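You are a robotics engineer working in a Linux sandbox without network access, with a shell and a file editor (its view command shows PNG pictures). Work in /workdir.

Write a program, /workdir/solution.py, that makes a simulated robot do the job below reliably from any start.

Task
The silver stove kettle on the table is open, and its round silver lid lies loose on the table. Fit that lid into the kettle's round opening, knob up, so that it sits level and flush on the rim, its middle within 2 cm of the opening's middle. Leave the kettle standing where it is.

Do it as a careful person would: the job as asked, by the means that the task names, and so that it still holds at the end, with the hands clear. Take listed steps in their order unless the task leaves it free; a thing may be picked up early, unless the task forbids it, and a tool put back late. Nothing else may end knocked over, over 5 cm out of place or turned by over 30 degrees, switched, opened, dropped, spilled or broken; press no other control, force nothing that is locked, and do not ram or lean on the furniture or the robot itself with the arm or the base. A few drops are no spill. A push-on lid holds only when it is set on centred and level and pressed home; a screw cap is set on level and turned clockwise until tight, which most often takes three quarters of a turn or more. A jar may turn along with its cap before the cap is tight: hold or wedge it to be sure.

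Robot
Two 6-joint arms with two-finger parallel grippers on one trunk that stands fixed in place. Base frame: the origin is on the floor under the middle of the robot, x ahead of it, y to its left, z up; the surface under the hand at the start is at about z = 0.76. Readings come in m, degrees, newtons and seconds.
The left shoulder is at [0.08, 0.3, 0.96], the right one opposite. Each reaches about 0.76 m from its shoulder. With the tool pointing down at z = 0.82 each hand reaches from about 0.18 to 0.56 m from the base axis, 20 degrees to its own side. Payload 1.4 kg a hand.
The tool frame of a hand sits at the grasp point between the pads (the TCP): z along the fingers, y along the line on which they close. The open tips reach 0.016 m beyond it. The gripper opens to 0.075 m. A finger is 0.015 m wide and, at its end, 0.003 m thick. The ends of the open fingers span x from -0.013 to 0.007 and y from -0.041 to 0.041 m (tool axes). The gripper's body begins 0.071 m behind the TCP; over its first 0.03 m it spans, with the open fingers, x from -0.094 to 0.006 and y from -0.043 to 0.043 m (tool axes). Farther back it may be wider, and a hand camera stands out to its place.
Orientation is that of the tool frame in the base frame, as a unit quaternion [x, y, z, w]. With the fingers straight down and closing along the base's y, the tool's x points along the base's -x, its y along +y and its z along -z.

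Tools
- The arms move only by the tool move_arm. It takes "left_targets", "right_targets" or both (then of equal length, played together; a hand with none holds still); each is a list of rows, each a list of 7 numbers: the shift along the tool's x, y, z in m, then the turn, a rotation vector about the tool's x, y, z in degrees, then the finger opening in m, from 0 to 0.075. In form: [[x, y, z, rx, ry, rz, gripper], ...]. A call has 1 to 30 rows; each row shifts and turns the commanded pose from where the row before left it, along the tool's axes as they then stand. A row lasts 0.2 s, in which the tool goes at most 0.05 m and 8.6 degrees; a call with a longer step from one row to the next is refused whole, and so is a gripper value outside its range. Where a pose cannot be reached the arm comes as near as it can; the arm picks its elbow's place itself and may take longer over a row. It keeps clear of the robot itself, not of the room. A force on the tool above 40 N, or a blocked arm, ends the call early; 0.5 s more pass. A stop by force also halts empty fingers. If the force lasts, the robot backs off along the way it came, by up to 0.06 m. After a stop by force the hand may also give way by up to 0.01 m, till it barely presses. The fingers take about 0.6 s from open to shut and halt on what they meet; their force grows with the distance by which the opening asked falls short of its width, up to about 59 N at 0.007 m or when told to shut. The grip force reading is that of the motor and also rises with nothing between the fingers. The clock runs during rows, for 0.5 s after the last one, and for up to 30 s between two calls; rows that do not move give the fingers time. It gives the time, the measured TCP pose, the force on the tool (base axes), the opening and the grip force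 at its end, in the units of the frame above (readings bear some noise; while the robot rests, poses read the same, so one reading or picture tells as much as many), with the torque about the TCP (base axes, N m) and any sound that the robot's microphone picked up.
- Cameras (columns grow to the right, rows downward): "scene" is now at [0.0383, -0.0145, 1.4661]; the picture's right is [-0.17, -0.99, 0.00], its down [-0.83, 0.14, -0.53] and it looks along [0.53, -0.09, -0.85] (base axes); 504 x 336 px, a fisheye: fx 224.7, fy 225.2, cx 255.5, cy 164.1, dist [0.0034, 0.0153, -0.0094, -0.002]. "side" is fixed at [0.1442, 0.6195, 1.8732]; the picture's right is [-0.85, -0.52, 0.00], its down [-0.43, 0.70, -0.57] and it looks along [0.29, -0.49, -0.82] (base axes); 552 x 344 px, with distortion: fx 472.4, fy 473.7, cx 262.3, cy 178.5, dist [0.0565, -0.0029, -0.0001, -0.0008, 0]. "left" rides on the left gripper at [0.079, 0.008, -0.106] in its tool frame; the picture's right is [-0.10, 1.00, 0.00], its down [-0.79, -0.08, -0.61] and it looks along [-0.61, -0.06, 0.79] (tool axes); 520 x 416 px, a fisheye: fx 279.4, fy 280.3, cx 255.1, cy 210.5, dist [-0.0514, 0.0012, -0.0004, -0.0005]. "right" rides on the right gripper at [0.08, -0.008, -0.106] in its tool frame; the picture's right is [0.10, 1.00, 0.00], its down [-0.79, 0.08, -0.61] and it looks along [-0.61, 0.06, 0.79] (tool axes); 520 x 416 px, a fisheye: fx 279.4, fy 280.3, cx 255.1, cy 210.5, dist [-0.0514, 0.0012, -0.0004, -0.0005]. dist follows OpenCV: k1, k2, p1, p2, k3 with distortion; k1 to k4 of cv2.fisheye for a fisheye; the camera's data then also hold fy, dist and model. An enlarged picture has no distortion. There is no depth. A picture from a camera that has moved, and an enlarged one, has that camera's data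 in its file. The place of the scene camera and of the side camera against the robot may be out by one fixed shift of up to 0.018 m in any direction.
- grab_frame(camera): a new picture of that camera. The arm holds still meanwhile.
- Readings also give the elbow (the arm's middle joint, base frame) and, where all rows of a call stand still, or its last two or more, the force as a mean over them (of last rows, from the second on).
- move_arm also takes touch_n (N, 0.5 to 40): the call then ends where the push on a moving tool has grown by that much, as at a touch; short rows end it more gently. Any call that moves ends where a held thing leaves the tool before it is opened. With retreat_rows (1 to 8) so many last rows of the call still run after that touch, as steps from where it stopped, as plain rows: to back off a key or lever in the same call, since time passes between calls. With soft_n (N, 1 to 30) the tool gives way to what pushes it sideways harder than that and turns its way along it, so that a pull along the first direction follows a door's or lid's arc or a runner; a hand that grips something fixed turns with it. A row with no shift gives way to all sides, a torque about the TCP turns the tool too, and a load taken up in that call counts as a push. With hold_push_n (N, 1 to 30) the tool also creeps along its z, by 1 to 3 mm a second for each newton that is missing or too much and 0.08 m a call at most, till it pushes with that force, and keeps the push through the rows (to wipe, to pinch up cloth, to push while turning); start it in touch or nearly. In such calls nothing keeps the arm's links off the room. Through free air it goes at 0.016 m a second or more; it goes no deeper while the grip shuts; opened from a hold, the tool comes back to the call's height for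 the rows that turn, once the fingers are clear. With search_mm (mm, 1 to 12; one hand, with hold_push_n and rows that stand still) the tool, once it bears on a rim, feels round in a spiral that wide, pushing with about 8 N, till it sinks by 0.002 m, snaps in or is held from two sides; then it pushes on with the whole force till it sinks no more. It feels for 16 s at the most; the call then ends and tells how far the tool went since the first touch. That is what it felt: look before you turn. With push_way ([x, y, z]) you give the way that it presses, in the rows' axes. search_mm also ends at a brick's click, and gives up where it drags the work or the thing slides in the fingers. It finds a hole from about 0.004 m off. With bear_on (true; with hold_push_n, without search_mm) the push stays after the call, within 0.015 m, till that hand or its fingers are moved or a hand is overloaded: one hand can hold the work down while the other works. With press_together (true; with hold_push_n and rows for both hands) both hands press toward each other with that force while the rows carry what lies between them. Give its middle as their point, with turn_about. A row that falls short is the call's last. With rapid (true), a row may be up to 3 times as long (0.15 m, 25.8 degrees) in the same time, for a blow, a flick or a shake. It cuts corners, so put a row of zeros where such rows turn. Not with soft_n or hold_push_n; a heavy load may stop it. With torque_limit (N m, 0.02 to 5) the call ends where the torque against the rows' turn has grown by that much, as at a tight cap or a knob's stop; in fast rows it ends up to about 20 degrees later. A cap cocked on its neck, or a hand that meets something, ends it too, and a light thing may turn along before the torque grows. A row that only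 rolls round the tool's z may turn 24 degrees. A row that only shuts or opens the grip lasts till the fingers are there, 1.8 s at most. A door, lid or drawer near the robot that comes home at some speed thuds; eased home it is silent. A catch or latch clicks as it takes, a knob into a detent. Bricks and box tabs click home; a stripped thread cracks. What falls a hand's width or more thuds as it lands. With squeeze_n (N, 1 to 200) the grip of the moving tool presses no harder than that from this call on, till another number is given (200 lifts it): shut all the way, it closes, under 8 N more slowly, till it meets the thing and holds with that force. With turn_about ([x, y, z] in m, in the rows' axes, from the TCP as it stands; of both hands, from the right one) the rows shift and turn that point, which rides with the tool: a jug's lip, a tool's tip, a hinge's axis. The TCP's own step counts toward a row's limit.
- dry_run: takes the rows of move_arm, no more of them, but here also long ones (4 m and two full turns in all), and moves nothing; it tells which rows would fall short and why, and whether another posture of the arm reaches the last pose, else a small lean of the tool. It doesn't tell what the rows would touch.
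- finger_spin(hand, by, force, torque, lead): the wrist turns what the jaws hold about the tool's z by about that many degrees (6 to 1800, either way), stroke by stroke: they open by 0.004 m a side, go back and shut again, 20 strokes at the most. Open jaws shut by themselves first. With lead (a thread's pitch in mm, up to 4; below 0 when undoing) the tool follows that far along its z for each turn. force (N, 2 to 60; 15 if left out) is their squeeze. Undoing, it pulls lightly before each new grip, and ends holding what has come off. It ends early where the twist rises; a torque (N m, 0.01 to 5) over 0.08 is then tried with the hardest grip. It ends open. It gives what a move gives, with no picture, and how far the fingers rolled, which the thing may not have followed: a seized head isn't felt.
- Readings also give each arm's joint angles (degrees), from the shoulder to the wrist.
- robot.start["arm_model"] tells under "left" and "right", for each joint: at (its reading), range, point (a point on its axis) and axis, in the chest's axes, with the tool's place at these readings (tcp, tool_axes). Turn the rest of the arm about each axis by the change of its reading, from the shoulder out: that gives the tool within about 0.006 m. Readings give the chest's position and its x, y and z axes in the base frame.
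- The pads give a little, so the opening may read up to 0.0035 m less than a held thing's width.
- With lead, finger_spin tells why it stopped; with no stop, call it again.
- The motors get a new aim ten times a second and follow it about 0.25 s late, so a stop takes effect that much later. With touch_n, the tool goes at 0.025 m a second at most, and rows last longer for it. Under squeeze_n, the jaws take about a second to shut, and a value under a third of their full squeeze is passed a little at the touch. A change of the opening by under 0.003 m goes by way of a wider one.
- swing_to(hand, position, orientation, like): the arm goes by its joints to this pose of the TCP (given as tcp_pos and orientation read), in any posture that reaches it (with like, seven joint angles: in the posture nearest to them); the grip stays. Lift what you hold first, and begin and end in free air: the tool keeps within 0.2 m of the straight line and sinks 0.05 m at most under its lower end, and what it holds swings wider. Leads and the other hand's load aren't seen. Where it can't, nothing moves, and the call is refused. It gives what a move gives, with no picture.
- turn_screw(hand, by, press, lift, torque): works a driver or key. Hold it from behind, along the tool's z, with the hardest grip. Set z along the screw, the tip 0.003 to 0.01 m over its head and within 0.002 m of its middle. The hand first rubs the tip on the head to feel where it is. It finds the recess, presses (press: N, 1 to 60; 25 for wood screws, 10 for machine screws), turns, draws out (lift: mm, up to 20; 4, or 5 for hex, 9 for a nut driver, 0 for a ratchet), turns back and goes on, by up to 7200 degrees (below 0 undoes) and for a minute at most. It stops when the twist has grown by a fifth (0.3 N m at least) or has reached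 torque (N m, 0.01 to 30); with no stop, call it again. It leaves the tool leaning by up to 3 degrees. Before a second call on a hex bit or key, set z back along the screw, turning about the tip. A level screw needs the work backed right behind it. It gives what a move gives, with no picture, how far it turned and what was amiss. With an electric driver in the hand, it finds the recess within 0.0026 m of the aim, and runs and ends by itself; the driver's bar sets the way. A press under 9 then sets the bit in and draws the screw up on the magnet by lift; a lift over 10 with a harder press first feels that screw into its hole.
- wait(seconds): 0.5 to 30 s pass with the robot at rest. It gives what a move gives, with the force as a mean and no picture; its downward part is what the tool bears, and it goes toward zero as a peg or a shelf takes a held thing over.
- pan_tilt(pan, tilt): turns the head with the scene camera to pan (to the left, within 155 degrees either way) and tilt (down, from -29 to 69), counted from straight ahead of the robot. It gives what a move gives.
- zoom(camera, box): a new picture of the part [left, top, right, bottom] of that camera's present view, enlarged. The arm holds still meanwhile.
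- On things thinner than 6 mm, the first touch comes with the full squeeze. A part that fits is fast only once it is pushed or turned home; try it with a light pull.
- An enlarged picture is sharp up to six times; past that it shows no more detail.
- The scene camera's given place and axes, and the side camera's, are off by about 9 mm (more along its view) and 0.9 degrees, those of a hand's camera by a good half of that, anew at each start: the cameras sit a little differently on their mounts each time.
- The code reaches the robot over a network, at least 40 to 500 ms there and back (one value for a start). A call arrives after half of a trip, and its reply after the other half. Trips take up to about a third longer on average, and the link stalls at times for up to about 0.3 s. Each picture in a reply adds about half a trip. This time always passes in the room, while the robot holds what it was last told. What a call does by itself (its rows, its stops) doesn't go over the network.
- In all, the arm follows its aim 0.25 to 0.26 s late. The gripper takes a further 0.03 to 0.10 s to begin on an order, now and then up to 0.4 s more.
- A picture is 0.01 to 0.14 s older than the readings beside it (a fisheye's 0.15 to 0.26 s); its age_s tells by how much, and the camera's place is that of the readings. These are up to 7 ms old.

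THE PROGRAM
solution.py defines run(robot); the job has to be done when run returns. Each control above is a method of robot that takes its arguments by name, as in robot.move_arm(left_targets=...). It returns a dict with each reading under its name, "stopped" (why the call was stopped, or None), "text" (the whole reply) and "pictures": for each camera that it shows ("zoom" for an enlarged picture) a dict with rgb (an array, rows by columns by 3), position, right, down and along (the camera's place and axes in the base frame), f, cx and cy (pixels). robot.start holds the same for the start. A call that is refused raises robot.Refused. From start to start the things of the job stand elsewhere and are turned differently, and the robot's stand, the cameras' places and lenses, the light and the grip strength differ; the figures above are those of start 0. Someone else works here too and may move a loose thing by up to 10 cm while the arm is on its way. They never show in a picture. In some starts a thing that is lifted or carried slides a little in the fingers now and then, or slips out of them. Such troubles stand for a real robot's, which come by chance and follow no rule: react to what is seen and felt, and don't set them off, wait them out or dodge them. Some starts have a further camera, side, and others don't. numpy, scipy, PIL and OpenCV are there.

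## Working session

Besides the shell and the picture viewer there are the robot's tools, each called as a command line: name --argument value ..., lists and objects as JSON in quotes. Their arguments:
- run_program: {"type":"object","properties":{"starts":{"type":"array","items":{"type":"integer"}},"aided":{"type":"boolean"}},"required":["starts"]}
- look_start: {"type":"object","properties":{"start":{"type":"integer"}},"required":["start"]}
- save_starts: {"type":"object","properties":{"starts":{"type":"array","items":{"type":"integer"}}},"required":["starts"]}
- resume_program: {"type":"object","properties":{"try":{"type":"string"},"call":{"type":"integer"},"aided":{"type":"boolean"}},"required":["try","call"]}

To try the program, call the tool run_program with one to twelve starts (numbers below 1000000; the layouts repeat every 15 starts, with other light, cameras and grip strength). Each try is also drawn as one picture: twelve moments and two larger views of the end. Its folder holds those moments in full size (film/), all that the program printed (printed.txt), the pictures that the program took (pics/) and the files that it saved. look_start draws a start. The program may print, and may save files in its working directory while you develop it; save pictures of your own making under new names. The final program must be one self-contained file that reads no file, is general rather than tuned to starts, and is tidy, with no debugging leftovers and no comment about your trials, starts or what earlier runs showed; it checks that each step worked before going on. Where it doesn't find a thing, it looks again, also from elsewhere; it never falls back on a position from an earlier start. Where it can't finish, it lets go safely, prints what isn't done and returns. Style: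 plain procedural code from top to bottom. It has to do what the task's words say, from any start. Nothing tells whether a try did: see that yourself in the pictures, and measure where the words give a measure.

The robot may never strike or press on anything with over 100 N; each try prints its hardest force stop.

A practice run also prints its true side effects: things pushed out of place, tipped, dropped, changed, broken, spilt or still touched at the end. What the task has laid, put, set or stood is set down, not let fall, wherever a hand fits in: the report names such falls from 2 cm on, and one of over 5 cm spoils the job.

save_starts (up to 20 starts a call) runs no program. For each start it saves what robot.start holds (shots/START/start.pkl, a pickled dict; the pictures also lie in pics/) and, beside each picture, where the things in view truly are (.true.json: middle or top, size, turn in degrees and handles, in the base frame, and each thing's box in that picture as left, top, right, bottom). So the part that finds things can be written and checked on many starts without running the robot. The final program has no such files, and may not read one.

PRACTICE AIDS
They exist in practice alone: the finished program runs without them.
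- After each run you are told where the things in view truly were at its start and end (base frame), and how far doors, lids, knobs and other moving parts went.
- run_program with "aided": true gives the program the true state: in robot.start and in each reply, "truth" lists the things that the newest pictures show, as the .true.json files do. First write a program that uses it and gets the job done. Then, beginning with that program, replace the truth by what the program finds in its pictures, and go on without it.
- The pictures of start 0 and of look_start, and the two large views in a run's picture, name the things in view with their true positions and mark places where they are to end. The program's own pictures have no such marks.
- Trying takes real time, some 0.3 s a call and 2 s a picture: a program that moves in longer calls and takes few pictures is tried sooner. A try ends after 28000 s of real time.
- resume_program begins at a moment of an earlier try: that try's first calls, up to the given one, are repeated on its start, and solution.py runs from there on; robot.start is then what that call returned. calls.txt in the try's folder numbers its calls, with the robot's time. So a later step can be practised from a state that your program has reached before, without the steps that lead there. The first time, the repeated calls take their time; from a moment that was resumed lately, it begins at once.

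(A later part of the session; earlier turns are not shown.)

```bash
cd /workdir; ls; ls runs/016_start2; cat runs/016_start2/log.txt | head -150
```

```text
build.sh
core.py
dev
geo.py
kin.py
lib.py
pics
reach.py
runs
sheet.py
shots
solution.py
src
start0
t2.py
t3.py
t_seat.py
v
calls.txt
film
film.png
fits.pkl
log.txt
pics
printed.txt
solution.py
  4.3    drive l 3 miss [ 1.  -1.5  0.9] F [3.0, 0.3, 1.9]
  8.7    drive r 3 miss [ 2.1 -0.2  0.3] F [1.6, -0.1, 1.8]
  8.7    fit#0 call 3 fingers 0.87 [ 2.3 -3.4 -1.6] [ 0. -0.  0.]
  8.7    fit#1 call 4 fingers 0.90 [-1.1  1.9  1.3] [ 0.  -0.1 -0. ]
  8.7 survey
 12.4    fit#2 call 7 KETTLE_FROM_ABOVE 0.76 [ 71.2  63.5 -10.1] [  0.2  -0.4 -81.3]
 12.4    fit#3 call 8 KETTLE_FROM_ABOVE 0.80 [-0.5  0.9  1.5] [ 0.6 -0.5  0.3]
 12.4    fit#4 call 8 KETTLE_FROM_ABOVE 0.80 [-0.4  1.   1. ] [ 0.5 -1.1  0.2]
 12.4    fit#5 call 8 LID_FROM_ABOVE 0.91 [ -94.8 -214.5   -1.5] [ 0.1 -0.  -0. ]
 12.4    fit#6 call 9 LID_FROM_ABOVE 0.94 [ 1.5 -1.3 -3. ] [ 0.4 -0.4  0. ]
 12.4    fit#7 call 9 SMALL_LID 0.43 [  70.3 -244.3    0.1] [-0.  0. -0.]
 12.4  entry left h 9 p 7 room 13.6 merit -0.10
 12.4  entry right h 9 p 7 room 13.6 merit -0.10
 12.4 take_lid
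 22.9  grip (0.055,) 0.0551 0.0 (array([ -35.3, -321.5,   33. ]), 0)
 26.7    drive r 1 miss [-1.4  1.8 -1.1] F [-1.1, -0.6, 1.3]
 26.7    fit#8 call 12 LID_FROM_SIDE 0.70 [-42.7 -13.   -5.4] [ 0.5 -0.9  0. ]
 26.7  on table: moved 46 knob in tool [63.5 -3.6 51.3] offset [ 0.   0.4  0.4  4.1 -0.1  0.2] [[0.423, -0.201, 0.793]]
 30.2    drive r 1 miss [-1.2  0.4 -0.7] F [1.5, -0.1, -0.9]
 30.2    fit#9 call 14 LID_FROM_SIDE 0.73 [-0.9 -0.  -0.6] [ 0.7  0.5 -0. ]
 30.2  on table: moved 1 knob in tool [32.5 -0.9 83.2] offset [ 0.   0.1  0.1  4.6 -1.   0.3] [[0.423, -0.201, 0.793]]
 33.7    drive r 1 miss [-1.7  1.   0.4] F [-0.3, -0.7, 3.1]
 33.7    fit#10 call 16 LID_FROM_SIDE 0.66 [-1.   2.1 -0.1] [-0.4  1.2  0. ]
 33.7  on table: moved 2 knob in tool [ 2.1  0.7 37.2] offset [ 0.   0.5  0.2  3.7 -0.5  0.8] [[0.423, -0.201, 0.793]]
 36.8    drive r 1 miss [-0.2 -0.6 -0.7] F [-3.4, -0.2, 1.7]
 36.8    fit#11 call 18 LID_FROM_SIDE 0.77 [-0.2  0.1  0.6] [-0.6 -0.2 -0. ]
 36.8  on table: moved 1 knob in tool [-2.1  1.1  4.5] offset [0.  0.9 0.2 3.2 0.2 0.7] [[0.423, -0.201, 0.793]]
 41.0  grip (0.0,) 0.0219 23.7 (array([-319.6,  -48.6,   33. ]), 0)
 43.5    drive r 1 miss [ 1.1  1.4 -0.2] F [0.4, -0.8, -4.7]
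 43.5    fit#12 call 21 LID_FROM_SIDE 0.79 [-1.  -1.3 -0.3] [-0.2 -0.1  0. ]
 43.5  in hand: knob [-0.9  0.1  3.5] pitch 36.7 roll 0.5 w 0.0219
 43.5 bring_lid
 43.5  entry right h 9 p 7 room 13.6 merit -0.11
 49.1    drive r 1 miss [-1.8  1.6 -2.9] F [-3.1, -3.7, 0.5]
 49.1    fit#13 call 23 LID_FROM_SIDE 0.84 [-0.  -0.   0.1] [-0.  -0.1 -0. ]
 49.1  in hand: knob [-0.9  0.1  3.4] pitch 36.8 roll 0.5 w 0.0219
 49.1    fit#14 call 24 OPEN_KETTLE 0.87 [-39.  -12.1   1.4] [ 0.9  1.4 -1. ]
 49.1  kettle: offset [-0.   2.5 -0.5  0.8  0.5  2.7] knob believed [-95.9  12.4 234. ] true-believed [1.7 0.6 2. ] tilt 29 / 30
 49.1  entry right h 8 p 7 room 13.6 merit -0.10
 53.5    drive r 1 miss [-1.7 -1.6 -5. ] F [2.1, 1.3, 0.1]
 54.9    drive r 1 miss [-1.  -1.2 -3.5] F [-0.4, -1.0, -3.3]
 54.9    fit#15 call 27 OPEN_KETTLE 0.86 [-0.7  1.4  1.9] [0.1 0.2 0. ]
 54.9  kettle: offset [ 0.1  2.8  0.2 -0.6  0.3  3.2] knob believed [-132.1   -2.3  233.8] true-believed [2.5 0.9 3.2] tilt 29 / 30
 54.9  entry right h 8 p 7 room 13.6 merit -0.10
 59.2    drive r 1 miss [-1.2 -0.  -0.6] F [-4.5, -3.5, 0.6]
 59.2    fit#16 call 29 LID_FROM_SIDE 0.68 [0.  0.4 0.1] [ 0.3 -0.1  0. ]
 59.2  in hand: knob [-1.   0.4  3.4] pitch 37.0 roll 0.3 w 0.0219
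 59.2    fit#17 call 30 HANDLE 0.65 [-0.5 -5.3 -2.9] [-0.1  0.1 -0.2]
 59.2  kettle: offset [ 0.4  3.  -0.6 -0.4  0.2  3.3] knob believed [-60.7   4.6 189.1] true-believed [ 1.7 -0.   2.9] tilt 28 / 30
 59.2 seat_lid
 64.0    drive r 1 miss [-0.   0.   0.8] F [-4.2, -4.3, 0.3]
 64.0    fit#18 call 32 HANDLE 0.91 [-0.1 -0.6 -2.4] [-0.1 -0.2 -0.3]
 64.0  kettle: offset [ 0.3  2.7 -0.8  0.4  0.6  3.1] knob believed [-17.5   0.5 185.1] true-believed [1.4 0.  0.9] tilt 28 / 30
 66.3    drive r 1 miss [ 0.4  0.2 -1.3] F [-2.1, -2.1, 0.4]
 68.0    drive r 1 miss [-0.4  0.4 -2.3] F [6.1, 6.5, -3.4]
 69.4    drive r 1 miss [-0.1 -0.1 -2.2] F [2.4, 3.2, -2.6]
 70.9    drive r 1 miss [ 0.1 -0.3 -1.8] F [2.0, 1.2, -1.6]
 72.3    drive r 1 miss [ 0.4 -0.1 -0.3] F [3.4, 3.6, -2.6]
 72.3    fit#19 call 38 HANDLE 0.90 [-1.2  2.1  1.1] [ 0.1 -0.  -0.1]
 72.3  kettle: offset [-0.   2.7 -0.7  0.3  1.   3.2] knob believed [-16.9  -2.  180.5] true-believed [1.5 0.2 1.5] tilt 28 / 30
 74.7    drive r 1 miss [ 0.3 -1.7 -1.8] F [1.8, 2.5, -1.7]
 76.3    drive r 1 miss [-0.4 -0.5  0.4] F [0.4, -0.9, -2.5]
 76.3    fit#20 call 41 HANDLE 0.92 [0.2 1.2 0.2] [ 0.2 -0.2  0. ]
 76.3  kettle: offset [-0.1  2.6 -0.7  0.7  1.1  3.2] knob believed [-18.4  -1.  182.1] true-believed [1.2 0.5 0.9] tilt 28 / 30
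 79.1  grip (0.0, 4) 0.0224 7.1 (array([-17.3,  -0.5, 184. ]), 28)
 86.9    drive r 5 miss [1.5 0.4 9.8] F [-3.7, -2.9, 1.3]
 86.9    fit#21 call 45 HANDLE 0.83 [-0.8 -2.8 -1.8] [-0.   0.2 -0. ]
 86.9  kettle: offset [ 0.1  2.8 -1.4  1.   1.   3.3] knob believed [ -0.3   3.  161.1] true-believed [ 0.7 -0.   1.9] tilt 27 / 32
 89.8  grip (0.035,) 0.0355 0.2 (array([  7.2,   1. , 158. ]), 13)
 97.7    drive r 5 miss [0.2 2.4 6.4] F [2.3, 3.1, -1.1]
 97.7    fit#22 call 49 HANDLE 0.93 [1.8 7.8 5.1] [ 0.3 -0.3  0.1]
 97.7  kettle: offset [-0.3  2.3 -0.   0.6  1.2  3.2]
 97.7    fit#23 call 49 LID_TOP 0.29 [0.2 0.8 1.5] [-0.3  0.1 -0. ]
 97.7    fit#24 call 49 LID_TOP 0.76 [15.1  4.7  7.9] [  4.7 -15.1  -0. ]
 97.7  on kettle: [14.   7.6 15.8]
 97.7 hand sees (np.float64(0.013979070276706378), np.float64(0.007554236743235576), np.float64(15.828355480541262))
 97.7 withdraw
107.5    drive r 1 miss [0.4 0.4 2.9] F [2.4, 0.3, 1.5]
107.5 survey
108.8    fit#25 call 54 KETTLE_FROM_ABOVE 0.61 [ 70.7  63.5 -10.3] [  0.1  -0.2 -81.5]
108.8    fit#26 call 55 KETTLE_FROM_ABOVE 0.66 [1.  1.3 0.2] [ 0.5 -0.4  0.7]
108.8    fit#27 call 55 KETTLE_FROM_ABOVE 0.64 [ 1.1  1.3 -0.4] [ 0.5 -0.7  0.6]
108.8    fit#28 call 55 LID_FROM_ABOVE 0.28 [282.7 103.5  -0. ] [-0.  0. -0.]
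108.8    fit#29 call 55 SMALL_LID 0.51 [181.7 182.7  -0.1] [ 0.  0. -0.]
108.8    fit#30 call 55 LID_FROM_ABOVE 0.44 [  67.7 -250.7   -0.7] [-0.   0.1  0. ]
108.8    fit#31 call 55 LID_FROM_ABOVE 0.68 [12.7  5.3  6.1] [ 5.1 -6.8  0. ]
108.8 on kettle (np.float64(0.01283801496246339), np.float64(0.005873474585821825), np.float64(8.480440447908022))
```

```bash
cd /workdir; cat build.sh; wc -l src/*; cat src/p0_head.py src/p1_shapes.py src/p2_see.py
```

```text
#!/bin/sh
cd /workdir/src
cat p0_head.py p1_shapes.py p2_see.py p3_arm.py p4_plan.py p5_look.py p6_task.py > ../core.py
if [ "$1" = final ]; then cp ../core.py ../solution.py; else cat ../core.py dev_log.py $2 > ../solution.py; fi
cd ..; python3 -c "import solution"
   62 src/dev_log.py
   84 src/p0_head.py
   83 src/p1_shapes.py
  142 src/p2_see.py
  133 src/p3_arm.py
  144 src/p4_plan.py
  164 src/p5_look.py
  155 src/p6_task.py
  967 total
"""Fit the loose silver lid into the stove kettle's opening.

The kettle's handle arches over the opening, so the lid is held by its knob and brought in from the
side, tilted. Its low edge is set on the rim, and a light grip lets it hinge down until it lies flush.
Things are found by matching outlines of their shapes to the edges in the pictures.
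"""
from types import SimpleNamespace

import cv2
import numpy as np
from scipy.spatial.transform import Rotation

ACROSS, UP = np.array([0.0, 1.0, 0.0]), np.array([0.0, 0.0, 1.0])
TABLE = 0.76
RIM_RADIUS, RIM_HEIGHT = 0.044, 0.1255
FLANGE_RADIUS, FLANGE_HEIGHT = 0.0435, 0.007
KNOB_HEIGHT = 0.033
SEATED_KNOB = RIM_HEIGHT - FLANGE_HEIGHT + KNOB_HEIGHT
GRASP = np.array([-0.001, 0.0, 0.005])  # the knob's place between the pads, in tool axes
PICK_PITCH = 38.0
WIDE, OPEN, LOOSE, SHUT = 0.075, 0.055, 0.035, 0.0
FIRM_SQUEEZE, LIGHT_SQUEEZE = 25, 4
SAG = np.radians([0.0, 1.2, 1.5, 1.8, 0.0, 0.0])  # true joint angles less their readings
FRICTION = np.radians([0.27, 0.42, 0.4, 0.42, 0.33, 0.3])  # how far a moving joint trails its aim


class Setback(Exception):
    """A step did not work out."""


# ---------------------------------------------------------------- geometry

def unit(v):
    return v / (np.linalg.norm(v, axis=-1, keepdims=True) + 1e-12)


def turn(v):
    return Rotation.from_rotvec(v).as_matrix()


def turn_vector(R):
    return Rotation.from_matrix(R).as_rotvec()


def angle_between(a, b):
    return np.degrees(np.arccos(np.clip(unit(a) @ unit(b), -1, 1)))


def ahead(heading):
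    return np.array([np.cos(np.radians(heading)), np.sin(np.radians(heading)), 0.0])


def tool_axes(heading, pitch):
    """Fingers pointing `pitch` degrees below the level, closing sideways, with the camera underneath."""
    z = np.cos(np.radians(pitch)) * ahead(heading) - np.sin(np.radians(pitch)) * UP
    y = ahead(heading + 90)
    return np.c_[np.cross(y, z), y, z]


def compose(a, b):
    return a[0] + a[1] @ b[0], a[1] @ b[1]


def inverse(a):
    return -a[1].T @ a[0], a[1].T


def placed(pose, points):
    return pose[0] + points @ pose[1].T


def knob_of(lid):
    return placed(lid, KNOB_HEIGHT * UP)


def circle(radius, height, count=24):
    a = np.arange(count) * 2 * np.pi / count
    return np.c_[radius * np.cos(a), radius * np.sin(a), height + 0 * a]


def corners(*spans):
    return np.stack(np.meshgrid(*spans), -1).reshape(-1, 3)


# ---------------------------------------------------------------- shapes

def join(*parts):
    return {name: np.concatenate([part[name] for part in parts]) for name in parts[0]}


def swept(centre, axis, radius, slope=0.0, facing=UP, within=180, dark=0, weight=1.0):
    """A round surface, given by cross-sections. Its outline counts where the surface's normal lies `within`
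    so many degrees of `facing`. `dark` is 1 if it is darker than what lies beyond, -1 if lighter, else 0."""
    ones = np.ones(len(centre))
    part = dict(centre=centre, axis=unit(axis) + 0 * centre, facing=unit(facing) + 0 * centre, radius=radius * ones,
                slope=slope * ones, limit=np.cos(np.radians(within)) * ones, dark=dark * ones, weight=weight * ones)
    return join(dict(part, side=ones), dict(part, side=-ones))


def ring(radius, height, bead, rise, within, count, **look):
    out = circle(1, 0, count)
    facing = np.cos(np.radians(rise)) * out + np.sin(np.radians(rise)) * UP
    return swept(radius * out + height * UP, np.cross(UP, out), bead, 0.0, facing, within, **look)


def tube(points, radius, count, **look):
    lengths = np.r_[0, np.cumsum(np.linalg.norm(np.diff(points, axis=0), axis=1))]
    s = np.linspace(0, lengths[-1], count)
    centre = np.stack([np.interp(s, lengths, column) for column in np.transpose(points)], -1)
    radius = np.interp(s, lengths, radius + 0 * lengths)
    return swept(centre, np.gradient(centre, axis=0), radius, -np.gradient(radius, s), **look)


def turned(heights, radii, count, **look):
    return tube(np.outer(heights, UP), np.array(radii), count, **look)


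def handle_shape():
    """The kettle's dark grip, oval with rounded ends, and the two straps that carry it."""
    a, cap = np.linspace(-0.667, 0.667, 27), np.radians(np.arange(10, 81, 10))
    arc = np.c_[0.0775 * np.sin(a), 0 * a, 0.2134 - 0.0775 * (1 - np.cos(a)) + 0.001 * a ** 4]
    along = np.c_[np.cos(a), 0 * a, -np.sin(a)]
    strap = np.c_[[0.0613, 0.065, 0.0668, 0.0648, 0.0593], np.zeros(5), [0.118, 0.133, 0.151, 0.167, 0.181]]
    parts = []
    for flank in (-ACROSS, ACROSS):
        look = dict(facing=flank, within=90, dark=1, weight=1.5)
        parts.append(swept(arc + 0.0022 * flank, along, 0.0105, **look))
        for end, out in ((arc[0], -along[0]), (arc[-1], along[-1])):
            parts.append(swept(end + 0.0022 * flank + 0.0143 * np.outer(np.sin(cap), out), out,
                               0.005 + 0.0054 * np.cos(cap), 0.378 * np.tan(cap), **look))
            parts.append(tube(strap * [np.sign(end[0]), 1, 1] + 0.0068 * flank, 0.0007, 8,
                              facing=flank, within=90, weight=0.3))
    return join(*parts)


def finger_shape(opening):
    inner = np.array([[0.005, 0, 0.016], [-0.0048, 0, 0.016], [-0.0156, 0, 0.005], [-0.0386, 0, -0.03]])
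    outer = np.array([[0.007, 0.0018, 0.015], [0.007, 0.0066, -0.0127], [0.007, 0.0151, -0.033]])
    tip = np.array([[0.0056, 0.0008, 0.016], [0.0056, 0.0018, 0.016]])
    parts = []
    for s in (-1, 1):
        a, b, c = ((edge + opening / 2 * ACROSS) * [1, s, 1] for edge in (inner, outer, tip))
        parts += [tube(a, 0, 20, facing=-s * ACROSS, within=90, weight=0.5),
                  tube(b, 0, 20, facing=s * ACROSS, within=90, dark=1), tube(c, 0, 2, within=90, dark=1, weight=3)]
    return join(*parts)


HANDLE = handle_shape()
OPEN_KETTLE = join(HANDLE, ring(0.0449, 0.1241, 0.0015, 135, 45, 64, dark=-1),
                   ring(0.0462, 0.1235, 0, 225, 45, 64, dark=-1, weight=0.5))
KETTLE_FROM_ABOVE = join(
    HANDLE, ring(0.0447, RIM_HEIGHT, 0, 180, 90, 64, weight=1.5), ring(0.0965, 0.0054, 0.004, -45, 45, 64, weight=0.5),
    ring(0.0895, 0.0324, 0.01, 10, 12, 64, weight=0.5), turned([0.045, 0.075, 0.102], [0.0994, 0.087, 0.0697], 10, weight=0.3),
    tube([[-0.0839, 0, 0.0754], [-0.0988, 0, 0.0997], [-0.1186, 0, 0.1253]], np.array([0.017, 0.0156, 0.0122]), 10, weight=0.7))
LID_TOP = join(ring(0.0073, 0.034, 0.003, 70, 40, 16, dark=1),
               turned([0.0175, 0.0235, 0.0262, 0.029, 0.032, 0.035, 0.0363],
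                      [0.0056, 0.005, 0.0063, 0.0109, 0.0115, 0.0109, 0.0096], 22, dark=1),
               ring(0.0478, 0.0084, 0.0012, 0, 60, 96),
               ring(0.0487, 0.0095, 0, -80, 15, 64), ring(0.0485, FLANGE_HEIGHT, 0, -80, 15, 64))
LID_FROM_SIDE = join(LID_TOP, ring(0.0432, 0, 0, -75, 25, 64))
LID_FROM_ABOVE = join(ring(0.0061, 0.0311, 0.0055, 40, 50, 32, dark=1, weight=1.5), ring(0.0478, 0.0084, 0.0012, 0, 90, 72))
SMALL_LID = ring(0.042, 0.008, 0.001, 0, 90, 72)
LID_HULL = np.vstack([circle(0.046, -0.002), circle(0.051, 0.009), circle(0.03, 0.017), circle(0.012, 0.037)])
KETTLE_HULL = np.vstack([circle(0.1, 0), circle(0.1, 0.04), circle(0.05, 0.13), [[x, 0, 0.215] for x in (-0.06, 0.06)]])
FINGER_HULL = np.vstack([corners([-0.007, 0.008], [-0.001, 0.004], [0.017]), corners([-0.07, 0.008], [-0.001, 0.026], [-0.05])])


# ---------------------------------------------------------------- matching shapes to pictures

def camera_pose(pic):
    return np.array(pic["position"], float), np.array([pic["right"], pic["down"], pic["along"]], float).T


def project(pic, points):
    x, y, z = np.moveaxis((points - pic["pose"][0]) @ pic["pose"][1], -1, 0)
    if pic.get("model") == "fisheye":
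        r = np.hypot(x, y) + 1e-9
        t = np.arctan2(r, z)
        scale = t * np.polyval([*pic["dist"][::-1], 1], t * t) / r
    else:
        scale = 1 / np.maximum(z, 0.01)
    return np.stack([pic["cx"] + pic["f"] * x * scale, pic["cy"] + pic.get("fy", pic["f"]) * y * scale], -1)


def zoom_on(robot, camera, lens, points):
    """An enlarged picture of the part of a camera's view that holds the points."""
    pixel, size = project(lens, points), np.array(lens["rgb"].shape[1::-1])
    low, high = np.clip(pixel.min(0), 0, size - 1), np.clip(pixel.max(0), 0, size - 1)
    if (high - low).min() < 8:
        raise Setback(f"the {camera} camera does not face what it is to see")
    pic = robot.zoom(camera=camera, box=np.r_[low, high].tolist())["pictures"]["zoom"]
    return dict(pic, pose=lens["pose"], hidden=np.zeros(pic["rgb"].shape[:2], np.uint8))


def hide(pic, points):
    """Leave out of the matching whatever the hull of these points covers."""
    cv2.fillConvexPoly(pic["hidden"], cv2.convexHull(np.rint(project(pic, points)).astype(np.int32)), 1)


def outline(pic, shape, p, R):
    """A shape's outline at one pose or many: its points, normals, pixels, normals in the picture and weights."""
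    w = (pic["pose"][0] - p)[..., None, :] @ R - shape["centre"]
    along = (w * shape["axis"]).sum(-1)
    w = w - along[..., None] * shape["axis"]
    far = np.linalg.norm(w, axis=-1) + 1e-9
    c = (shape["radius"] - shape["slope"] * along) / far
    s = shape["side"] * np.sqrt(np.maximum(1 - c * c, 0))
    out = (c[..., None] * w + s[..., None] * np.cross(shape["axis"], w)) / far[..., None]
    normal = unit(out + shape["slope"][:, None] * shape["axis"])
    shows = (np.abs(c) < 1) & ((normal * shape["facing"]).sum(-1) >= shape["limit"])
    points = (shape["centre"] + shape["radius"][:, None] * out) @ np.swapaxes(R, -1, -2) + p[..., None, :]
    normal = normal @ np.swapaxes(R, -1, -2)
    return points, normal, project(pic, points), unit(normal @ pic["pose"][1][:, :2]), shows * shape["weight"]


def in_view(pic, pixel):
    h, w = pic["hidden"].shape
    u, v = (np.rint(np.clip(pixel[..., k], 0, size - 1)).astype(int) for k, size in enumerate((w, h)))
    return u, v, (u > 1) & (v > 1) & (u < w - 2) & (v < h - 2) & (pic["hidden"][v, u] == 0)


def gradients(pic, blur):
    grey = cv2.GaussianBlur(pic["rgb"].astype(np.float32).mean(2), (0, 0), blur)
    level = cv2.GaussianBlur(grey, (0, 0), 6 * blur) + 12
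    return np.dstack([cv2.Sobel(grey, cv2.CV_32F, dx, 1 - dx) / level for dx in (1, 0)]) * np.float32(0.31 * blur)


def nearest_edges(slopes, dark, pixel, way, reach):
    """For each outline pixel, how far along its normal the best edge lies, and how clear that edge is."""
    steps = np.arange(-reach, reach + 1)
    at = (pixel[:, None] + steps[:, None] * way[:, None]).astype(np.float32)
    g = cv2.remap(slopes, at[..., 0], at[..., 1], cv2.INTER_LINEAR)
    size, rise, dark = np.hypot(g[..., 0], g[..., 1]) + 1e-6, (g * way[:, None]).sum(-1), dark[:, None]
    rise = np.where(dark == 0, np.abs(rise), np.maximum(rise * dark, 0))
    clear = rise / np.hypot(size, np.where(dark == 0, 0.05, 0.2)) * (rise / size) ** 6
    clear[:, 1:-1] *= (rise[:, 1:-1] >= rise[:, :-2]) & (rise[:, 1:-1] > rise[:, 2:])
    row, best = np.arange(len(pixel)), 1 + np.argmax((clear * (1 - 0.5 * (steps / reach) ** 2))[:, 1:-1], 1)
    a, b, c = (rise[row, best + k] for k in (-1, 0, 1))
    return steps[best] + np.clip(0.5 * (a - c) / np.minimum(a - 2 * b + c, -1e-9), -1, 1), clear[row, best]


def refine(pic, slopes, shape, pose, guess, doubt, reaches):
    """Pull a pose onto the picture's edges. Gives the pose and the share of the outline that lies on edges."""
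    p, R = pose
    eye, axes = pic["pose"]
    for reach in reaches:
        points, normal, pixel, way, weight = outline(pic, shape, p, R)
        size = np.abs((points - eye) @ axes[:, 2]) * np.linalg.norm(normal @ axes[:, :2], axis=1) / pic["f"]
        offset, clear = nearest_edges(slopes, shape["dark"], pixel, way, int(np.clip(reach / np.median(size), 3, 60)))
        whole, weight = weight.sum(), weight * in_view(pic, pixel)[2]
        J, miss = np.c_[normal, np.cross(points - p, normal)], offset * size
        pull = np.r_[guess[0] - p, turn_vector(guess[1] @ R.T)]
        noise, step = np.hypot(0.2 * reach, 0.6 * size), np.zeros(6)
        for _ in range(4):
            w = weight * clear / (1 + ((miss - J @ step) / noise) ** 2) ** 1.5 / (2.5 * noise) ** 2
            step = np.linalg.solve((J.T * w) @ J + np.diag(doubt ** -2), (J.T * w) @ miss + pull / doubt ** 2)
        p, R = p + step[:3], turn(step[3:]) @ R
    match = clear / (1 + ((miss - J @ step) / np.hypot(0.0005, size)) ** 4)
    return (p, R), (weight * match).sum() / max(weight.sum(), 0.4 * whole, 1)


def direction_maps(pic, play):
    """How well an edge is met within `play` pixels: 16 directions of either sign, then 16 from dark to light."""
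    g = gradients(pic, max(1.0, 0.15 * play))
    size = np.hypot(g[..., 0], g[..., 1]) + 1e-6
    disc = cv2.getStructuringElement(cv2.MORPH_ELLIPSE, (2 * int(0.7 * play) + 1,) * 2)
    rises = [g @ np.float32(ahead(a)[:2]) / size for a in np.arange(16) * 22.5]
    maps = [c ** 8 * size ** 2 / (size ** 2 + 0.15 ** 2) for c in rises[:8]]
    maps += [np.maximum(c, 0) ** 8 * size ** 2 / (size ** 2 + 0.4 ** 2) for c in rises]
    maps = [cv2.blur(cv2.dilate(m, disc), (2 * int(0.7 * play) + 1,) * 2) for m in maps]
    return np.array(maps[:8] + maps)


def rate_poses(pic, maps, shape, p, R):
    scores = []
    for i in range(0, len(p), 500):
        _, _, pixel, way, weight = outline(pic, shape, p[i:i + 500], R[i:i + 500])
        u, v, shown = in_view(pic, pixel)
        sector = np.rint(np.arctan2(way[..., 1], way[..., 0]) * 8 / np.pi).astype(int) + 8 * (shape["dark"] < 0)
        met = np.where(shown, maps[sector % 16 + 16 * (shape["dark"] != 0), v, u], 0.2)
        scores.append((met * weight).sum(1) / (weight.sum(1) + 1))
    return np.concatenate(scores)


def locate(pic, shape, guess, span, count, play, doubt=None):
    """Search for a shape within `span` of a guessed pose (three shifts in m, three turns in degrees) by `count`
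    trials that may each miss by `play` metres. Gives the best pose and the share of its outline that is seen."""
    rng = np.random.default_rng(0)
    metric = np.repeat([1, np.pi / 180], 3)
    span, doubt = span * metric, (np.multiply(span, 0.6) if doubt is None else doubt) * metric
    pivot = shape["centre"].mean(0)[2] * UP
    shape, guess = dict(shape, centre=shape["centre"] - pivot), (placed(guess, pivot), guess[1])
    shows = outline(pic, shape, *guess)[4] > 0 if span[:2].max() < 0.1 else shape["weight"] > 0
    coarse = {name: column[shows][::3] for name, column in shape.items()}
    scale = pic["f"] / np.linalg.norm(guess[0] - pic["pose"][0])
    trials = rng.uniform(-1, 1, (count, 6)) * span
    for width, rounds in ((play, 2), (0.5 * play, 1)):
        maps = direction_maps(pic, max(1.5, width * scale))
        for _ in range(rounds):
            scores = rate_poses(pic, maps, coarse, guess[0] + trials[:, :3], turn(trials[:, 3:]) @ guess[1])
            best = trials[np.argsort(-scores)[:40]]
            jitter = np.minimum(0.3 * span, width * np.repeat([0.8, 12], 3))
            trials = np.vstack([best, np.repeat(best, 30, 0) + rng.normal(size=(1200, 6)) * jitter])
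    slopes, reaches = gradients(pic, 1.2), play * np.array([1, 1, 0.7, 0.5, 0.4, 0.3, 0.25, 0.2])
    pose, support = max((refine(pic, slopes, shape, (guess[0] + t[:3], turn(t[3:]) @ guess[1]), guess, doubt, reaches)
                         for t in np.vstack([best[::5], np.zeros(6)])), key=lambda fit: fit[1])
    return (placed(pose, -pivot), pose[1]), support
```

```bash
cd /workdir; cat src/p3_arm.py src/p4_plan.py
```

```text
# ---------------------------------------------------------------- the arms

def joints_for(arm, p, R):
    """The six joint angles for a tool pose, with the elbow up; out of reach, the elbow comes out straight."""
    wrist = p + R @ arm.wrist - arm.base
    yaw = np.arctan2(wrist[1], wrist[0])
    M = turn(-yaw * UP) @ R @ np.diag([-1.0, 1.0, -1.0])
    pitch, side = np.arctan2(M[0, 2], M[2, 2]), np.arcsin(np.clip(-M[1, 2], -1, 1))
    out = np.hypot(*wrist[:2]) + arm.drop * np.sin(pitch) - arm.shoulder[0]
    up = wrist[2] + arm.drop * np.cos(pitch) - arm.shoulder[1]
    a, b, d = arm.upper, arm.fore, np.hypot(out, up)
    lean = np.arctan2(out, up) - np.arccos(np.clip((a * a + d * d - b * b) / (2 * a * d), -1, 1))
    bend = np.arccos(np.clip((d * d - a * a - b * b) / (2 * a * b), -1, 1))
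    return np.array([yaw, lean, bend, pitch - lean - bend, side, np.arctan2(M[1, 0], M[1, 1])])


def chain(arm, q):
    """Tool place and axes, elbow and forearm end for rows of joint angles."""
    out = np.c_[np.cos(q[:, 0]), np.sin(q[:, 0]), 0 * q[:, 0]]
    slant = np.cumsum(q[:, 1:4], 1)
    links = np.sin(slant)[..., None] * out[:, None] + np.cos(slant)[..., None] * UP
    elbow = arm.base + arm.shoulder[0] * out + arm.shoulder[1] * UP + arm.upper * links[:, 0]
    end = elbow + arm.fore * links[:, 1]
    R = Rotation.from_euler("ZYX", np.c_[q[:, 0], slant[:, 2], q[:, 4]]).as_matrix()
    R = R @ turn(q[:, 5:] * UP) @ np.diag([-1.0, 1.0, -1.0])
    return end - arm.drop * links[:, 2] - R @ arm.wrist, R, elbow, end


def pose_for(arm, q):
    p, R = chain(arm, q[None])[:2]
    return p[0], R[0]


def true_joints(arm):
    return arm.q + arm.offset


def tool_pose(arm):
    return pose_for(arm, true_joints(arm))


def read_pose(reply, side):
    return np.array(reply[side + "_tcp_pos"]), Rotation.from_quat(reply[side + "_orientation"]).as_matrix()


def new_arm(start, side):
    model, lens = start["arm_model"][side], start["pictures"][side]
    six = [0, 1, 3, 4, 5, 6]
    point, axis = np.array(model["point"])[six] + start["chest position"], np.array(model["axis"])[six]
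    tool = np.array(model["tcp"]) + start["chest position"], np.array(model["tool_axes"]).T
    wrist = point[5] + axis[5] * ((point[4] - point[5]) @ axis[5])
    arm = SimpleNamespace(
        side=side, base=point[0], shoulder=(np.hypot(*(point[1] - point[0])[:2]), point[1, 2] - point[0, 2]),
        upper=np.linalg.norm(point[2] - point[1]), fore=np.linalg.norm(point[3] - point[2]),
        drop=np.linalg.norm(wrist - point[3]), wrist=placed(inverse(tool), wrist),
        lens=lens, mount=compose(inverse(read_pose(start, side)), camera_pose(lens)),
        offset=SAG.copy(), lead=np.array([-FRICTION, FRICTION]), width=start[side + "_width"], grip=WIDE,
        lid=None, way_out=[], calibrated=False)
    sense = np.sign([axis[0, 2], 1, 1, 1, axis[4, 0], axis[5, 2]])[:, None]
    travel = np.radians(np.array(model["range"])[six] - np.array(model["at"])[six, None])
    arm.low, arm.high = np.sort(joints_for(arm, *tool)[:, None] + sense * travel).T
    arm.q = arm.aim = joints_for(arm, *read_pose(start, side))
    return arm


def slack(arm, q):
    """Degrees left to the nearest joint limit, over rows of true joint angles; 3 mm of reach count as one."""
    q = np.atleast_2d(q)
    reach = (arm.upper + arm.fore) * (1 - np.cos(np.maximum(q[:, 2].min(), 0) / 2)) / 0.003 - 1
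    return min(reach, np.degrees(np.minimum(q - arm.offset - arm.low, arm.high - q + arm.offset).min()))


def knob_at(arm, place, heading, pitch):
    """The joint angles that bring the held knob, or else the spot meant for it, to a place."""
    R = tool_axes(heading, pitch)
    return joints_for(arm, place - R @ (GRASP if arm.lid is None else knob_of(arm.lid)), R)


def rows_along(arm, aims, pace):
    """Rows for move_arm that lead from the present aim through further aims, at most `pace` metres each."""
    path = [arm.aim]
    for aim in aims:
        p, R = chain(arm, np.linspace(path[-1], aim, 9))[:2]
        far = np.linalg.norm(np.diff(p, axis=0), axis=1).max() / pace
        turned = np.linalg.norm(turn_vector(np.swapaxes(R[:-1], 1, 2) @ R[1:]), axis=1).max() / min(0.12, 5 * pace)
        path.extend(np.linspace(path[-1], aim, 2 + int(8 * max(far, turned)))[1:])
    p, R = chain(arm, np.array(path))[:2]
    shifts = (np.diff(p, axis=0)[:, None] @ R[:-1])[:, 0]
    turns = np.degrees(turn_vector(np.swapaxes(R[:-1], 1, 2) @ R[1:]))
    return np.c_[shifts, turns, np.full(len(shifts), arm.grip)].tolist(), path[1:]


def send(robot, arm, rows, **options):
    reply = robot.move_arm(**{arm.side + "_targets": rows}, **options)
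    arm.q, arm.width = joints_for(arm, *read_pose(reply, arm.side)), reply[arm.side + "_width"]
    if reply["stopped"] or "out of reach" in reply["text"]:
        arm.aim = arm.q
        raise Setback(f"the {arm.side} arm stopped short ({reply['stopped'] or 'out of reach'})")


def drive(robot, arm, waypoints, pace=0.025, touching=False):
    """Go through true joint angles, aiming ahead of each joint by what its friction holds it back."""
    aims, last, lead = [], arm.q, arm.aim - arm.q
    for q in waypoints:
        q = np.clip(q - arm.offset, arm.low, arm.high)
        sense = np.sign(q - last) * (np.abs(q - last) > np.radians(0.08))
        lead = np.where(sense == 0, lead, np.where(sense > 0, arm.lead[1], arm.lead[0]))
        aims += [last + lead, q + lead]
        last = q
    rows, path = rows_along(arm, aims + aims[-1:], pace)
    for i in range(0, len(rows), 30):
        arm.aim = path[:i + 30][-1]
        send(robot, arm, rows[i:i + 30])
    if not touching:
        trail = np.clip(arm.aim - arm.q, -np.radians(2), np.radians(2))
        arm.lead += [np.where(sense == s, 0.7 * (trail - arm.lead[k]), 0) for k, s in enumerate((-1, 1))]


def settle(robot, arm, q, within=0.0015, pace=0.01):
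    """Go to true joint angles and correct until the readings put the tool there."""
    if slack(arm, q) < 0:
        raise Setback(f"the {arm.side} arm cannot reach")
    for _ in range(5):
        drive(robot, arm, [q], pace)
        if np.linalg.norm(tool_pose(arm)[0] - pose_for(arm, q)[0]) < within:
            break


def set_grip(robot, arm, opening, squeeze=FIRM_SQUEEZE):
    arm.grip = opening
    send(robot, arm, [[0.0] * 6 + [opening]] * 5, squeeze_n=squeeze)


# ---------------------------------------------------------------- planning

# Balls that enclose things, as x, y, z and radius in their own axes.
HAND_BALLS = np.array([[0, y, 0.005, 0.012] for y in (-0.03, 0.03)]
                      + [[-0.015, y, -0.025, 0.022] for y in (-0.032, 0.032)]
                      + [[x, y, -0.072, 0.027] for x in (-0.013, -0.075) for y in (-0.035, 0.035)]
                      + [[-0.044, 0, z, 0.045] for z in (-0.11, -0.15, -0.19)]
                      + [[0.035, 0, -0.128, 0.015], [0.086, 0, -0.115, 0.019]])
LID_BALLS = np.c_[circle(0.036, 0.006, 8), np.full(8, 0.014)]
KETTLE_BALLS = np.array([[0, 0, 0.025, 0.102], [0, 0, 0.065, 0.078], [-0.095, 0, 0.09, 0.022], [-0.118, 0, 0.122, 0.016]]
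                        + [[0.066 * np.sin(a), 0, 0.148 + 0.066 * np.cos(a), 0.013] for a in np.linspace(-1.7, 1.7, 11)])
TRUNK_BALLS = np.array([[0.08, y, z, 0.06] for y in (-0.3, 0.3) for z in (0.92, 0.99)]
                       + [[0, 0, z, 0.06] for z in np.arange(0.95, 1.5, 0.08)])
DECK_FRONT, DECK_TOP = 0.16, 0.89


def placed_balls(pose, balls):
    return np.c_[placed(pose, balls[:, :3]), balls[:, 3]]


def arm_balls(arm, q):
    """Centres (for each row of joint angles) and radii of the balls round hand, load and forearm."""
    p, R, elbow, end = chain(arm, q)
    hand = HAND_BALLS if arm.lid is None else np.vstack([HAND_BALLS, placed_balls(arm.lid, LID_BALLS)])
    forearm = end[:, None] + np.linspace(0, 0.6, 4)[:, None] * (elbow - end)[:, None]
    return (np.concatenate([p[:, None] + hand[:, :3] @ np.swapaxes(R, 1, 2), forearm], 1),
            np.r_[hand[:, 3], np.full(4, 0.045)])


def surroundings(scene, arm, kettle=True, lid=True):
    """The balls that an arm has to keep clear of, and how far ahead a wall may stand."""
    other = scene.arms["left" if arm.side == "right" else "right"]
    centres, radii = arm_balls(other, true_joints(other)[None])
    balls = [TRUNK_BALLS, np.c_[centres[0], radii]] + [[[*place, 0.047]] for place in scene.others]
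    if kettle:
        balls.append(placed_balls(scene.kettle, KETTLE_BALLS))
    if lid and scene.lid is not None and arm.lid is None:
        balls.append([[*scene.lid[0], 0.05]])
    return np.vstack(balls), scene.wall


def clearance(arm, q, around, table=True):
    """The least gap between the arm and what is around it, for each row of true joint angles."""
    balls, wall = around
    centres, radii = arm_balls(arm, np.atleast_2d(q))
    x, z = centres[..., 0], centres[..., 2]
    gap = (np.linalg.norm(centres[:, :, None] - balls[:, :3], axis=-1) - balls[:, 3]).min(2)
    gap = np.minimum.reduce([gap, wall - x, np.maximum(x - DECK_FRONT, z - DECK_TOP)] + [z - TABLE] * table)
    return (gap - radii).min(1)


def is_free(arm, a, b, around, margin):
    """Whether the way between two postures keeps the margin, or at least the gap that its ends have."""
    gaps = clearance(arm, np.linspace(a, b, 4 + int(np.abs(b - a).max() / 0.05)), around)
    share = np.linspace(0, 1, len(gaps)) * np.abs(b - a).max()
    needed = np.minimum(margin, np.minimum(gaps[0] + 0.05 * share, gaps[-1] + 0.05 * share[::-1]) - 0.003)
    return bool((gaps >= needed).all())


def route(arm, start, goal, around, margin=0.04):
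    """Waypoints to a goal: straight if that is free, else short and low by one or two postures between."""
    if is_free(arm, start, goal, around, margin):
        return [goal]
    rng = np.random.default_rng(0)
    vias = [joints_for(arm, rng.uniform([0.25, -0.5, TABLE + 0.1], [0.65, 0.6, TABLE + 0.42]),
                       tool_axes(rng.uniform(-100, 100), rng.uniform(5, 45))) for _ in range(1500)]
    vias += [a + rng.uniform() * (goal - a) * rng.uniform(0, 1, 6) + rng.normal(0, 0.15, 6) for a in [start] * 1000]
    vias = np.array([q for q in vias if slack(arm, q) > 5])
    vias = vias[clearance(arm, vias, around) > margin]
    p, R = chain(arm, np.vstack([vias, start, goal]))[:2]
    marks = np.c_[p, 0.1 * R.reshape(-1, 9)]
    toll = 0.5 * p[:-2, 2] + np.maximum(0.4 - p[:-2, 0], 0) + 0.3 * np.abs(R[:-2, 2, 1])
    costs = [np.linalg.norm(marks[:-2] - end, axis=1) + toll for end in marks[-2:]]
    near = np.argsort(costs[0] + costs[1])[:500]
    first, last = ([i for i in near if is_free(arm, end, vias[i], around, margin)] for end in (start, goal))
    pairs = [(costs[0][i] + np.linalg.norm(marks[i] - marks[j]) + costs[1][j], i, j) for i in first for j in last]
    for _, i, j in sorted(pairs)[:5000]:
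        if is_free(arm, vias[i], vias[j], around, margin):
            return [vias[i], goal] if i == j else [vias[i], vias[j], goal]
    raise Setback(f"no free way for the {arm.side} arm")


def travel(robot, scene, arm, goal):
    drive(robot, arm, route(arm, true_joints(arm), goal, surroundings(scene, arm)))


def rest_joints(arm):
    outward = np.sign(arm.base[1])
    return joints_for(arm, np.array([0.31, 0.44 * outward, TABLE + 0.23]), tool_axes(25 * outward, 48))


def pick_postures(arm, lid, heading):
    """Postures for taking the lid from the table: a first look, just short of the knob, and at the knob."""
    return [knob_at(arm, knob_of(lid) - back * ahead(heading) + up * UP, heading, PICK_PITCH)
            for back, up in ((0.04, 0.075), (0.02, 0.022), (0, 0))]


def plan_pick(scene, arm, lid, like=None):
    """The best heading for taking the lid, with its rating; a rating below zero means that there is none."""
    around, options = surroundings(scene, arm, lid=False), []
    for heading in range(-100, 101, 5):
        q = np.array(pick_postures(arm, lid, heading))
        room = min(slack(arm, q) - 3, 300 * (clearance(arm, q, around, table=False).min() - 0.012), 15)
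        options.append((room, room - 0.03 * (np.degrees(abs(q[2, 4])) if like is None else abs(heading - like)), heading))
    room, _, heading = max(options, key=lambda option: option[1])
    return room, heading


def hover_height(tilt):
    """How high the knob has to be for the low side of a tilted lid to pass over the rim."""
    return RIM_HEIGHT + 0.006 + KNOB_HEIGHT * np.cos(np.radians(tilt)) + FLANGE_RADIUS * np.sin(np.radians(tilt))


def stand_off(scene, arm, heading, pitch, back, up, freedom):
    """The roomiest posture before the kettle whose heading and pitch differ by `freedom` degrees at most."""
    options = [(swing, dip) for swing in np.linspace(-freedom, freedom, 9) for dip in np.linspace(0, 0.6 * freedom, 4)]
    q = np.array([knob_at(arm, scene.kettle[0] - back * ahead(heading + swing) + up * UP, heading + swing, pitch + dip)
                  for swing, dip in options])
    room = np.minimum([slack(arm, row) - 3 for row in q], 400 * clearance(arm, q, surroundings(scene, arm, False, False)))
    best = np.argmax(np.minimum(room, 8) - 0.15 * np.abs(options).sum(1))
    return q[best], room[best]


def plan_entry(scene, arm, near=None):
    """The best way in under the handle, with its room to spare; below zero there is no way."""
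    square = np.degrees(np.arctan2(scene.kettle[1][1, 1], scene.kettle[1][0, 1]))
    sides = [h for h in (square, square - 180 * np.sign(square)) if near is None or ahead(h) @ ahead(near) > 0]
    around, options = surroundings(scene, arm, False, False), []
    for heading, skew, pitch in corners(sides, range(-24, 25, 3), [4, 7, 11]):
        q = np.array([knob_at(arm, scene.kettle[0] - back * ahead(heading + skew) + up * UP, heading + skew, pitch)
                      for back, up in ((0.04, 0.185), (0, SEATED_KNOB))])
        headroom = 15 - 0.45 * abs(skew) - 0.7 * (pitch - 5)
        rooms = np.array([slack(arm, q) - 1, 400 * clearance(arm, q, around).min(), headroom])
        merit = -np.exp(-rooms / [3, 3, 6]).sum() - 0.03 * abs(pitch - 7)
        options.append(SimpleNamespace(heading=heading + skew, pitch=pitch, room=rooms.min(), merit=merit))
    options = sorted(options, key=lambda entry: -entry.merit)[:8]
    for entry in options:
        entry.look, far = stand_off(scene, arm, entry.heading, entry.pitch, 0.13, 0.24, 32)
        entry.before, close = stand_off(scene, arm, entry.heading, entry.pitch, 0.06, 0.187, 12)
        entry.room = min(entry.room, far, close)
        entry.merit -= 0.5 * (np.exp(-far / 3) + np.exp(-close / 3))
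    return max(options, key=lambda entry: entry.merit)
```

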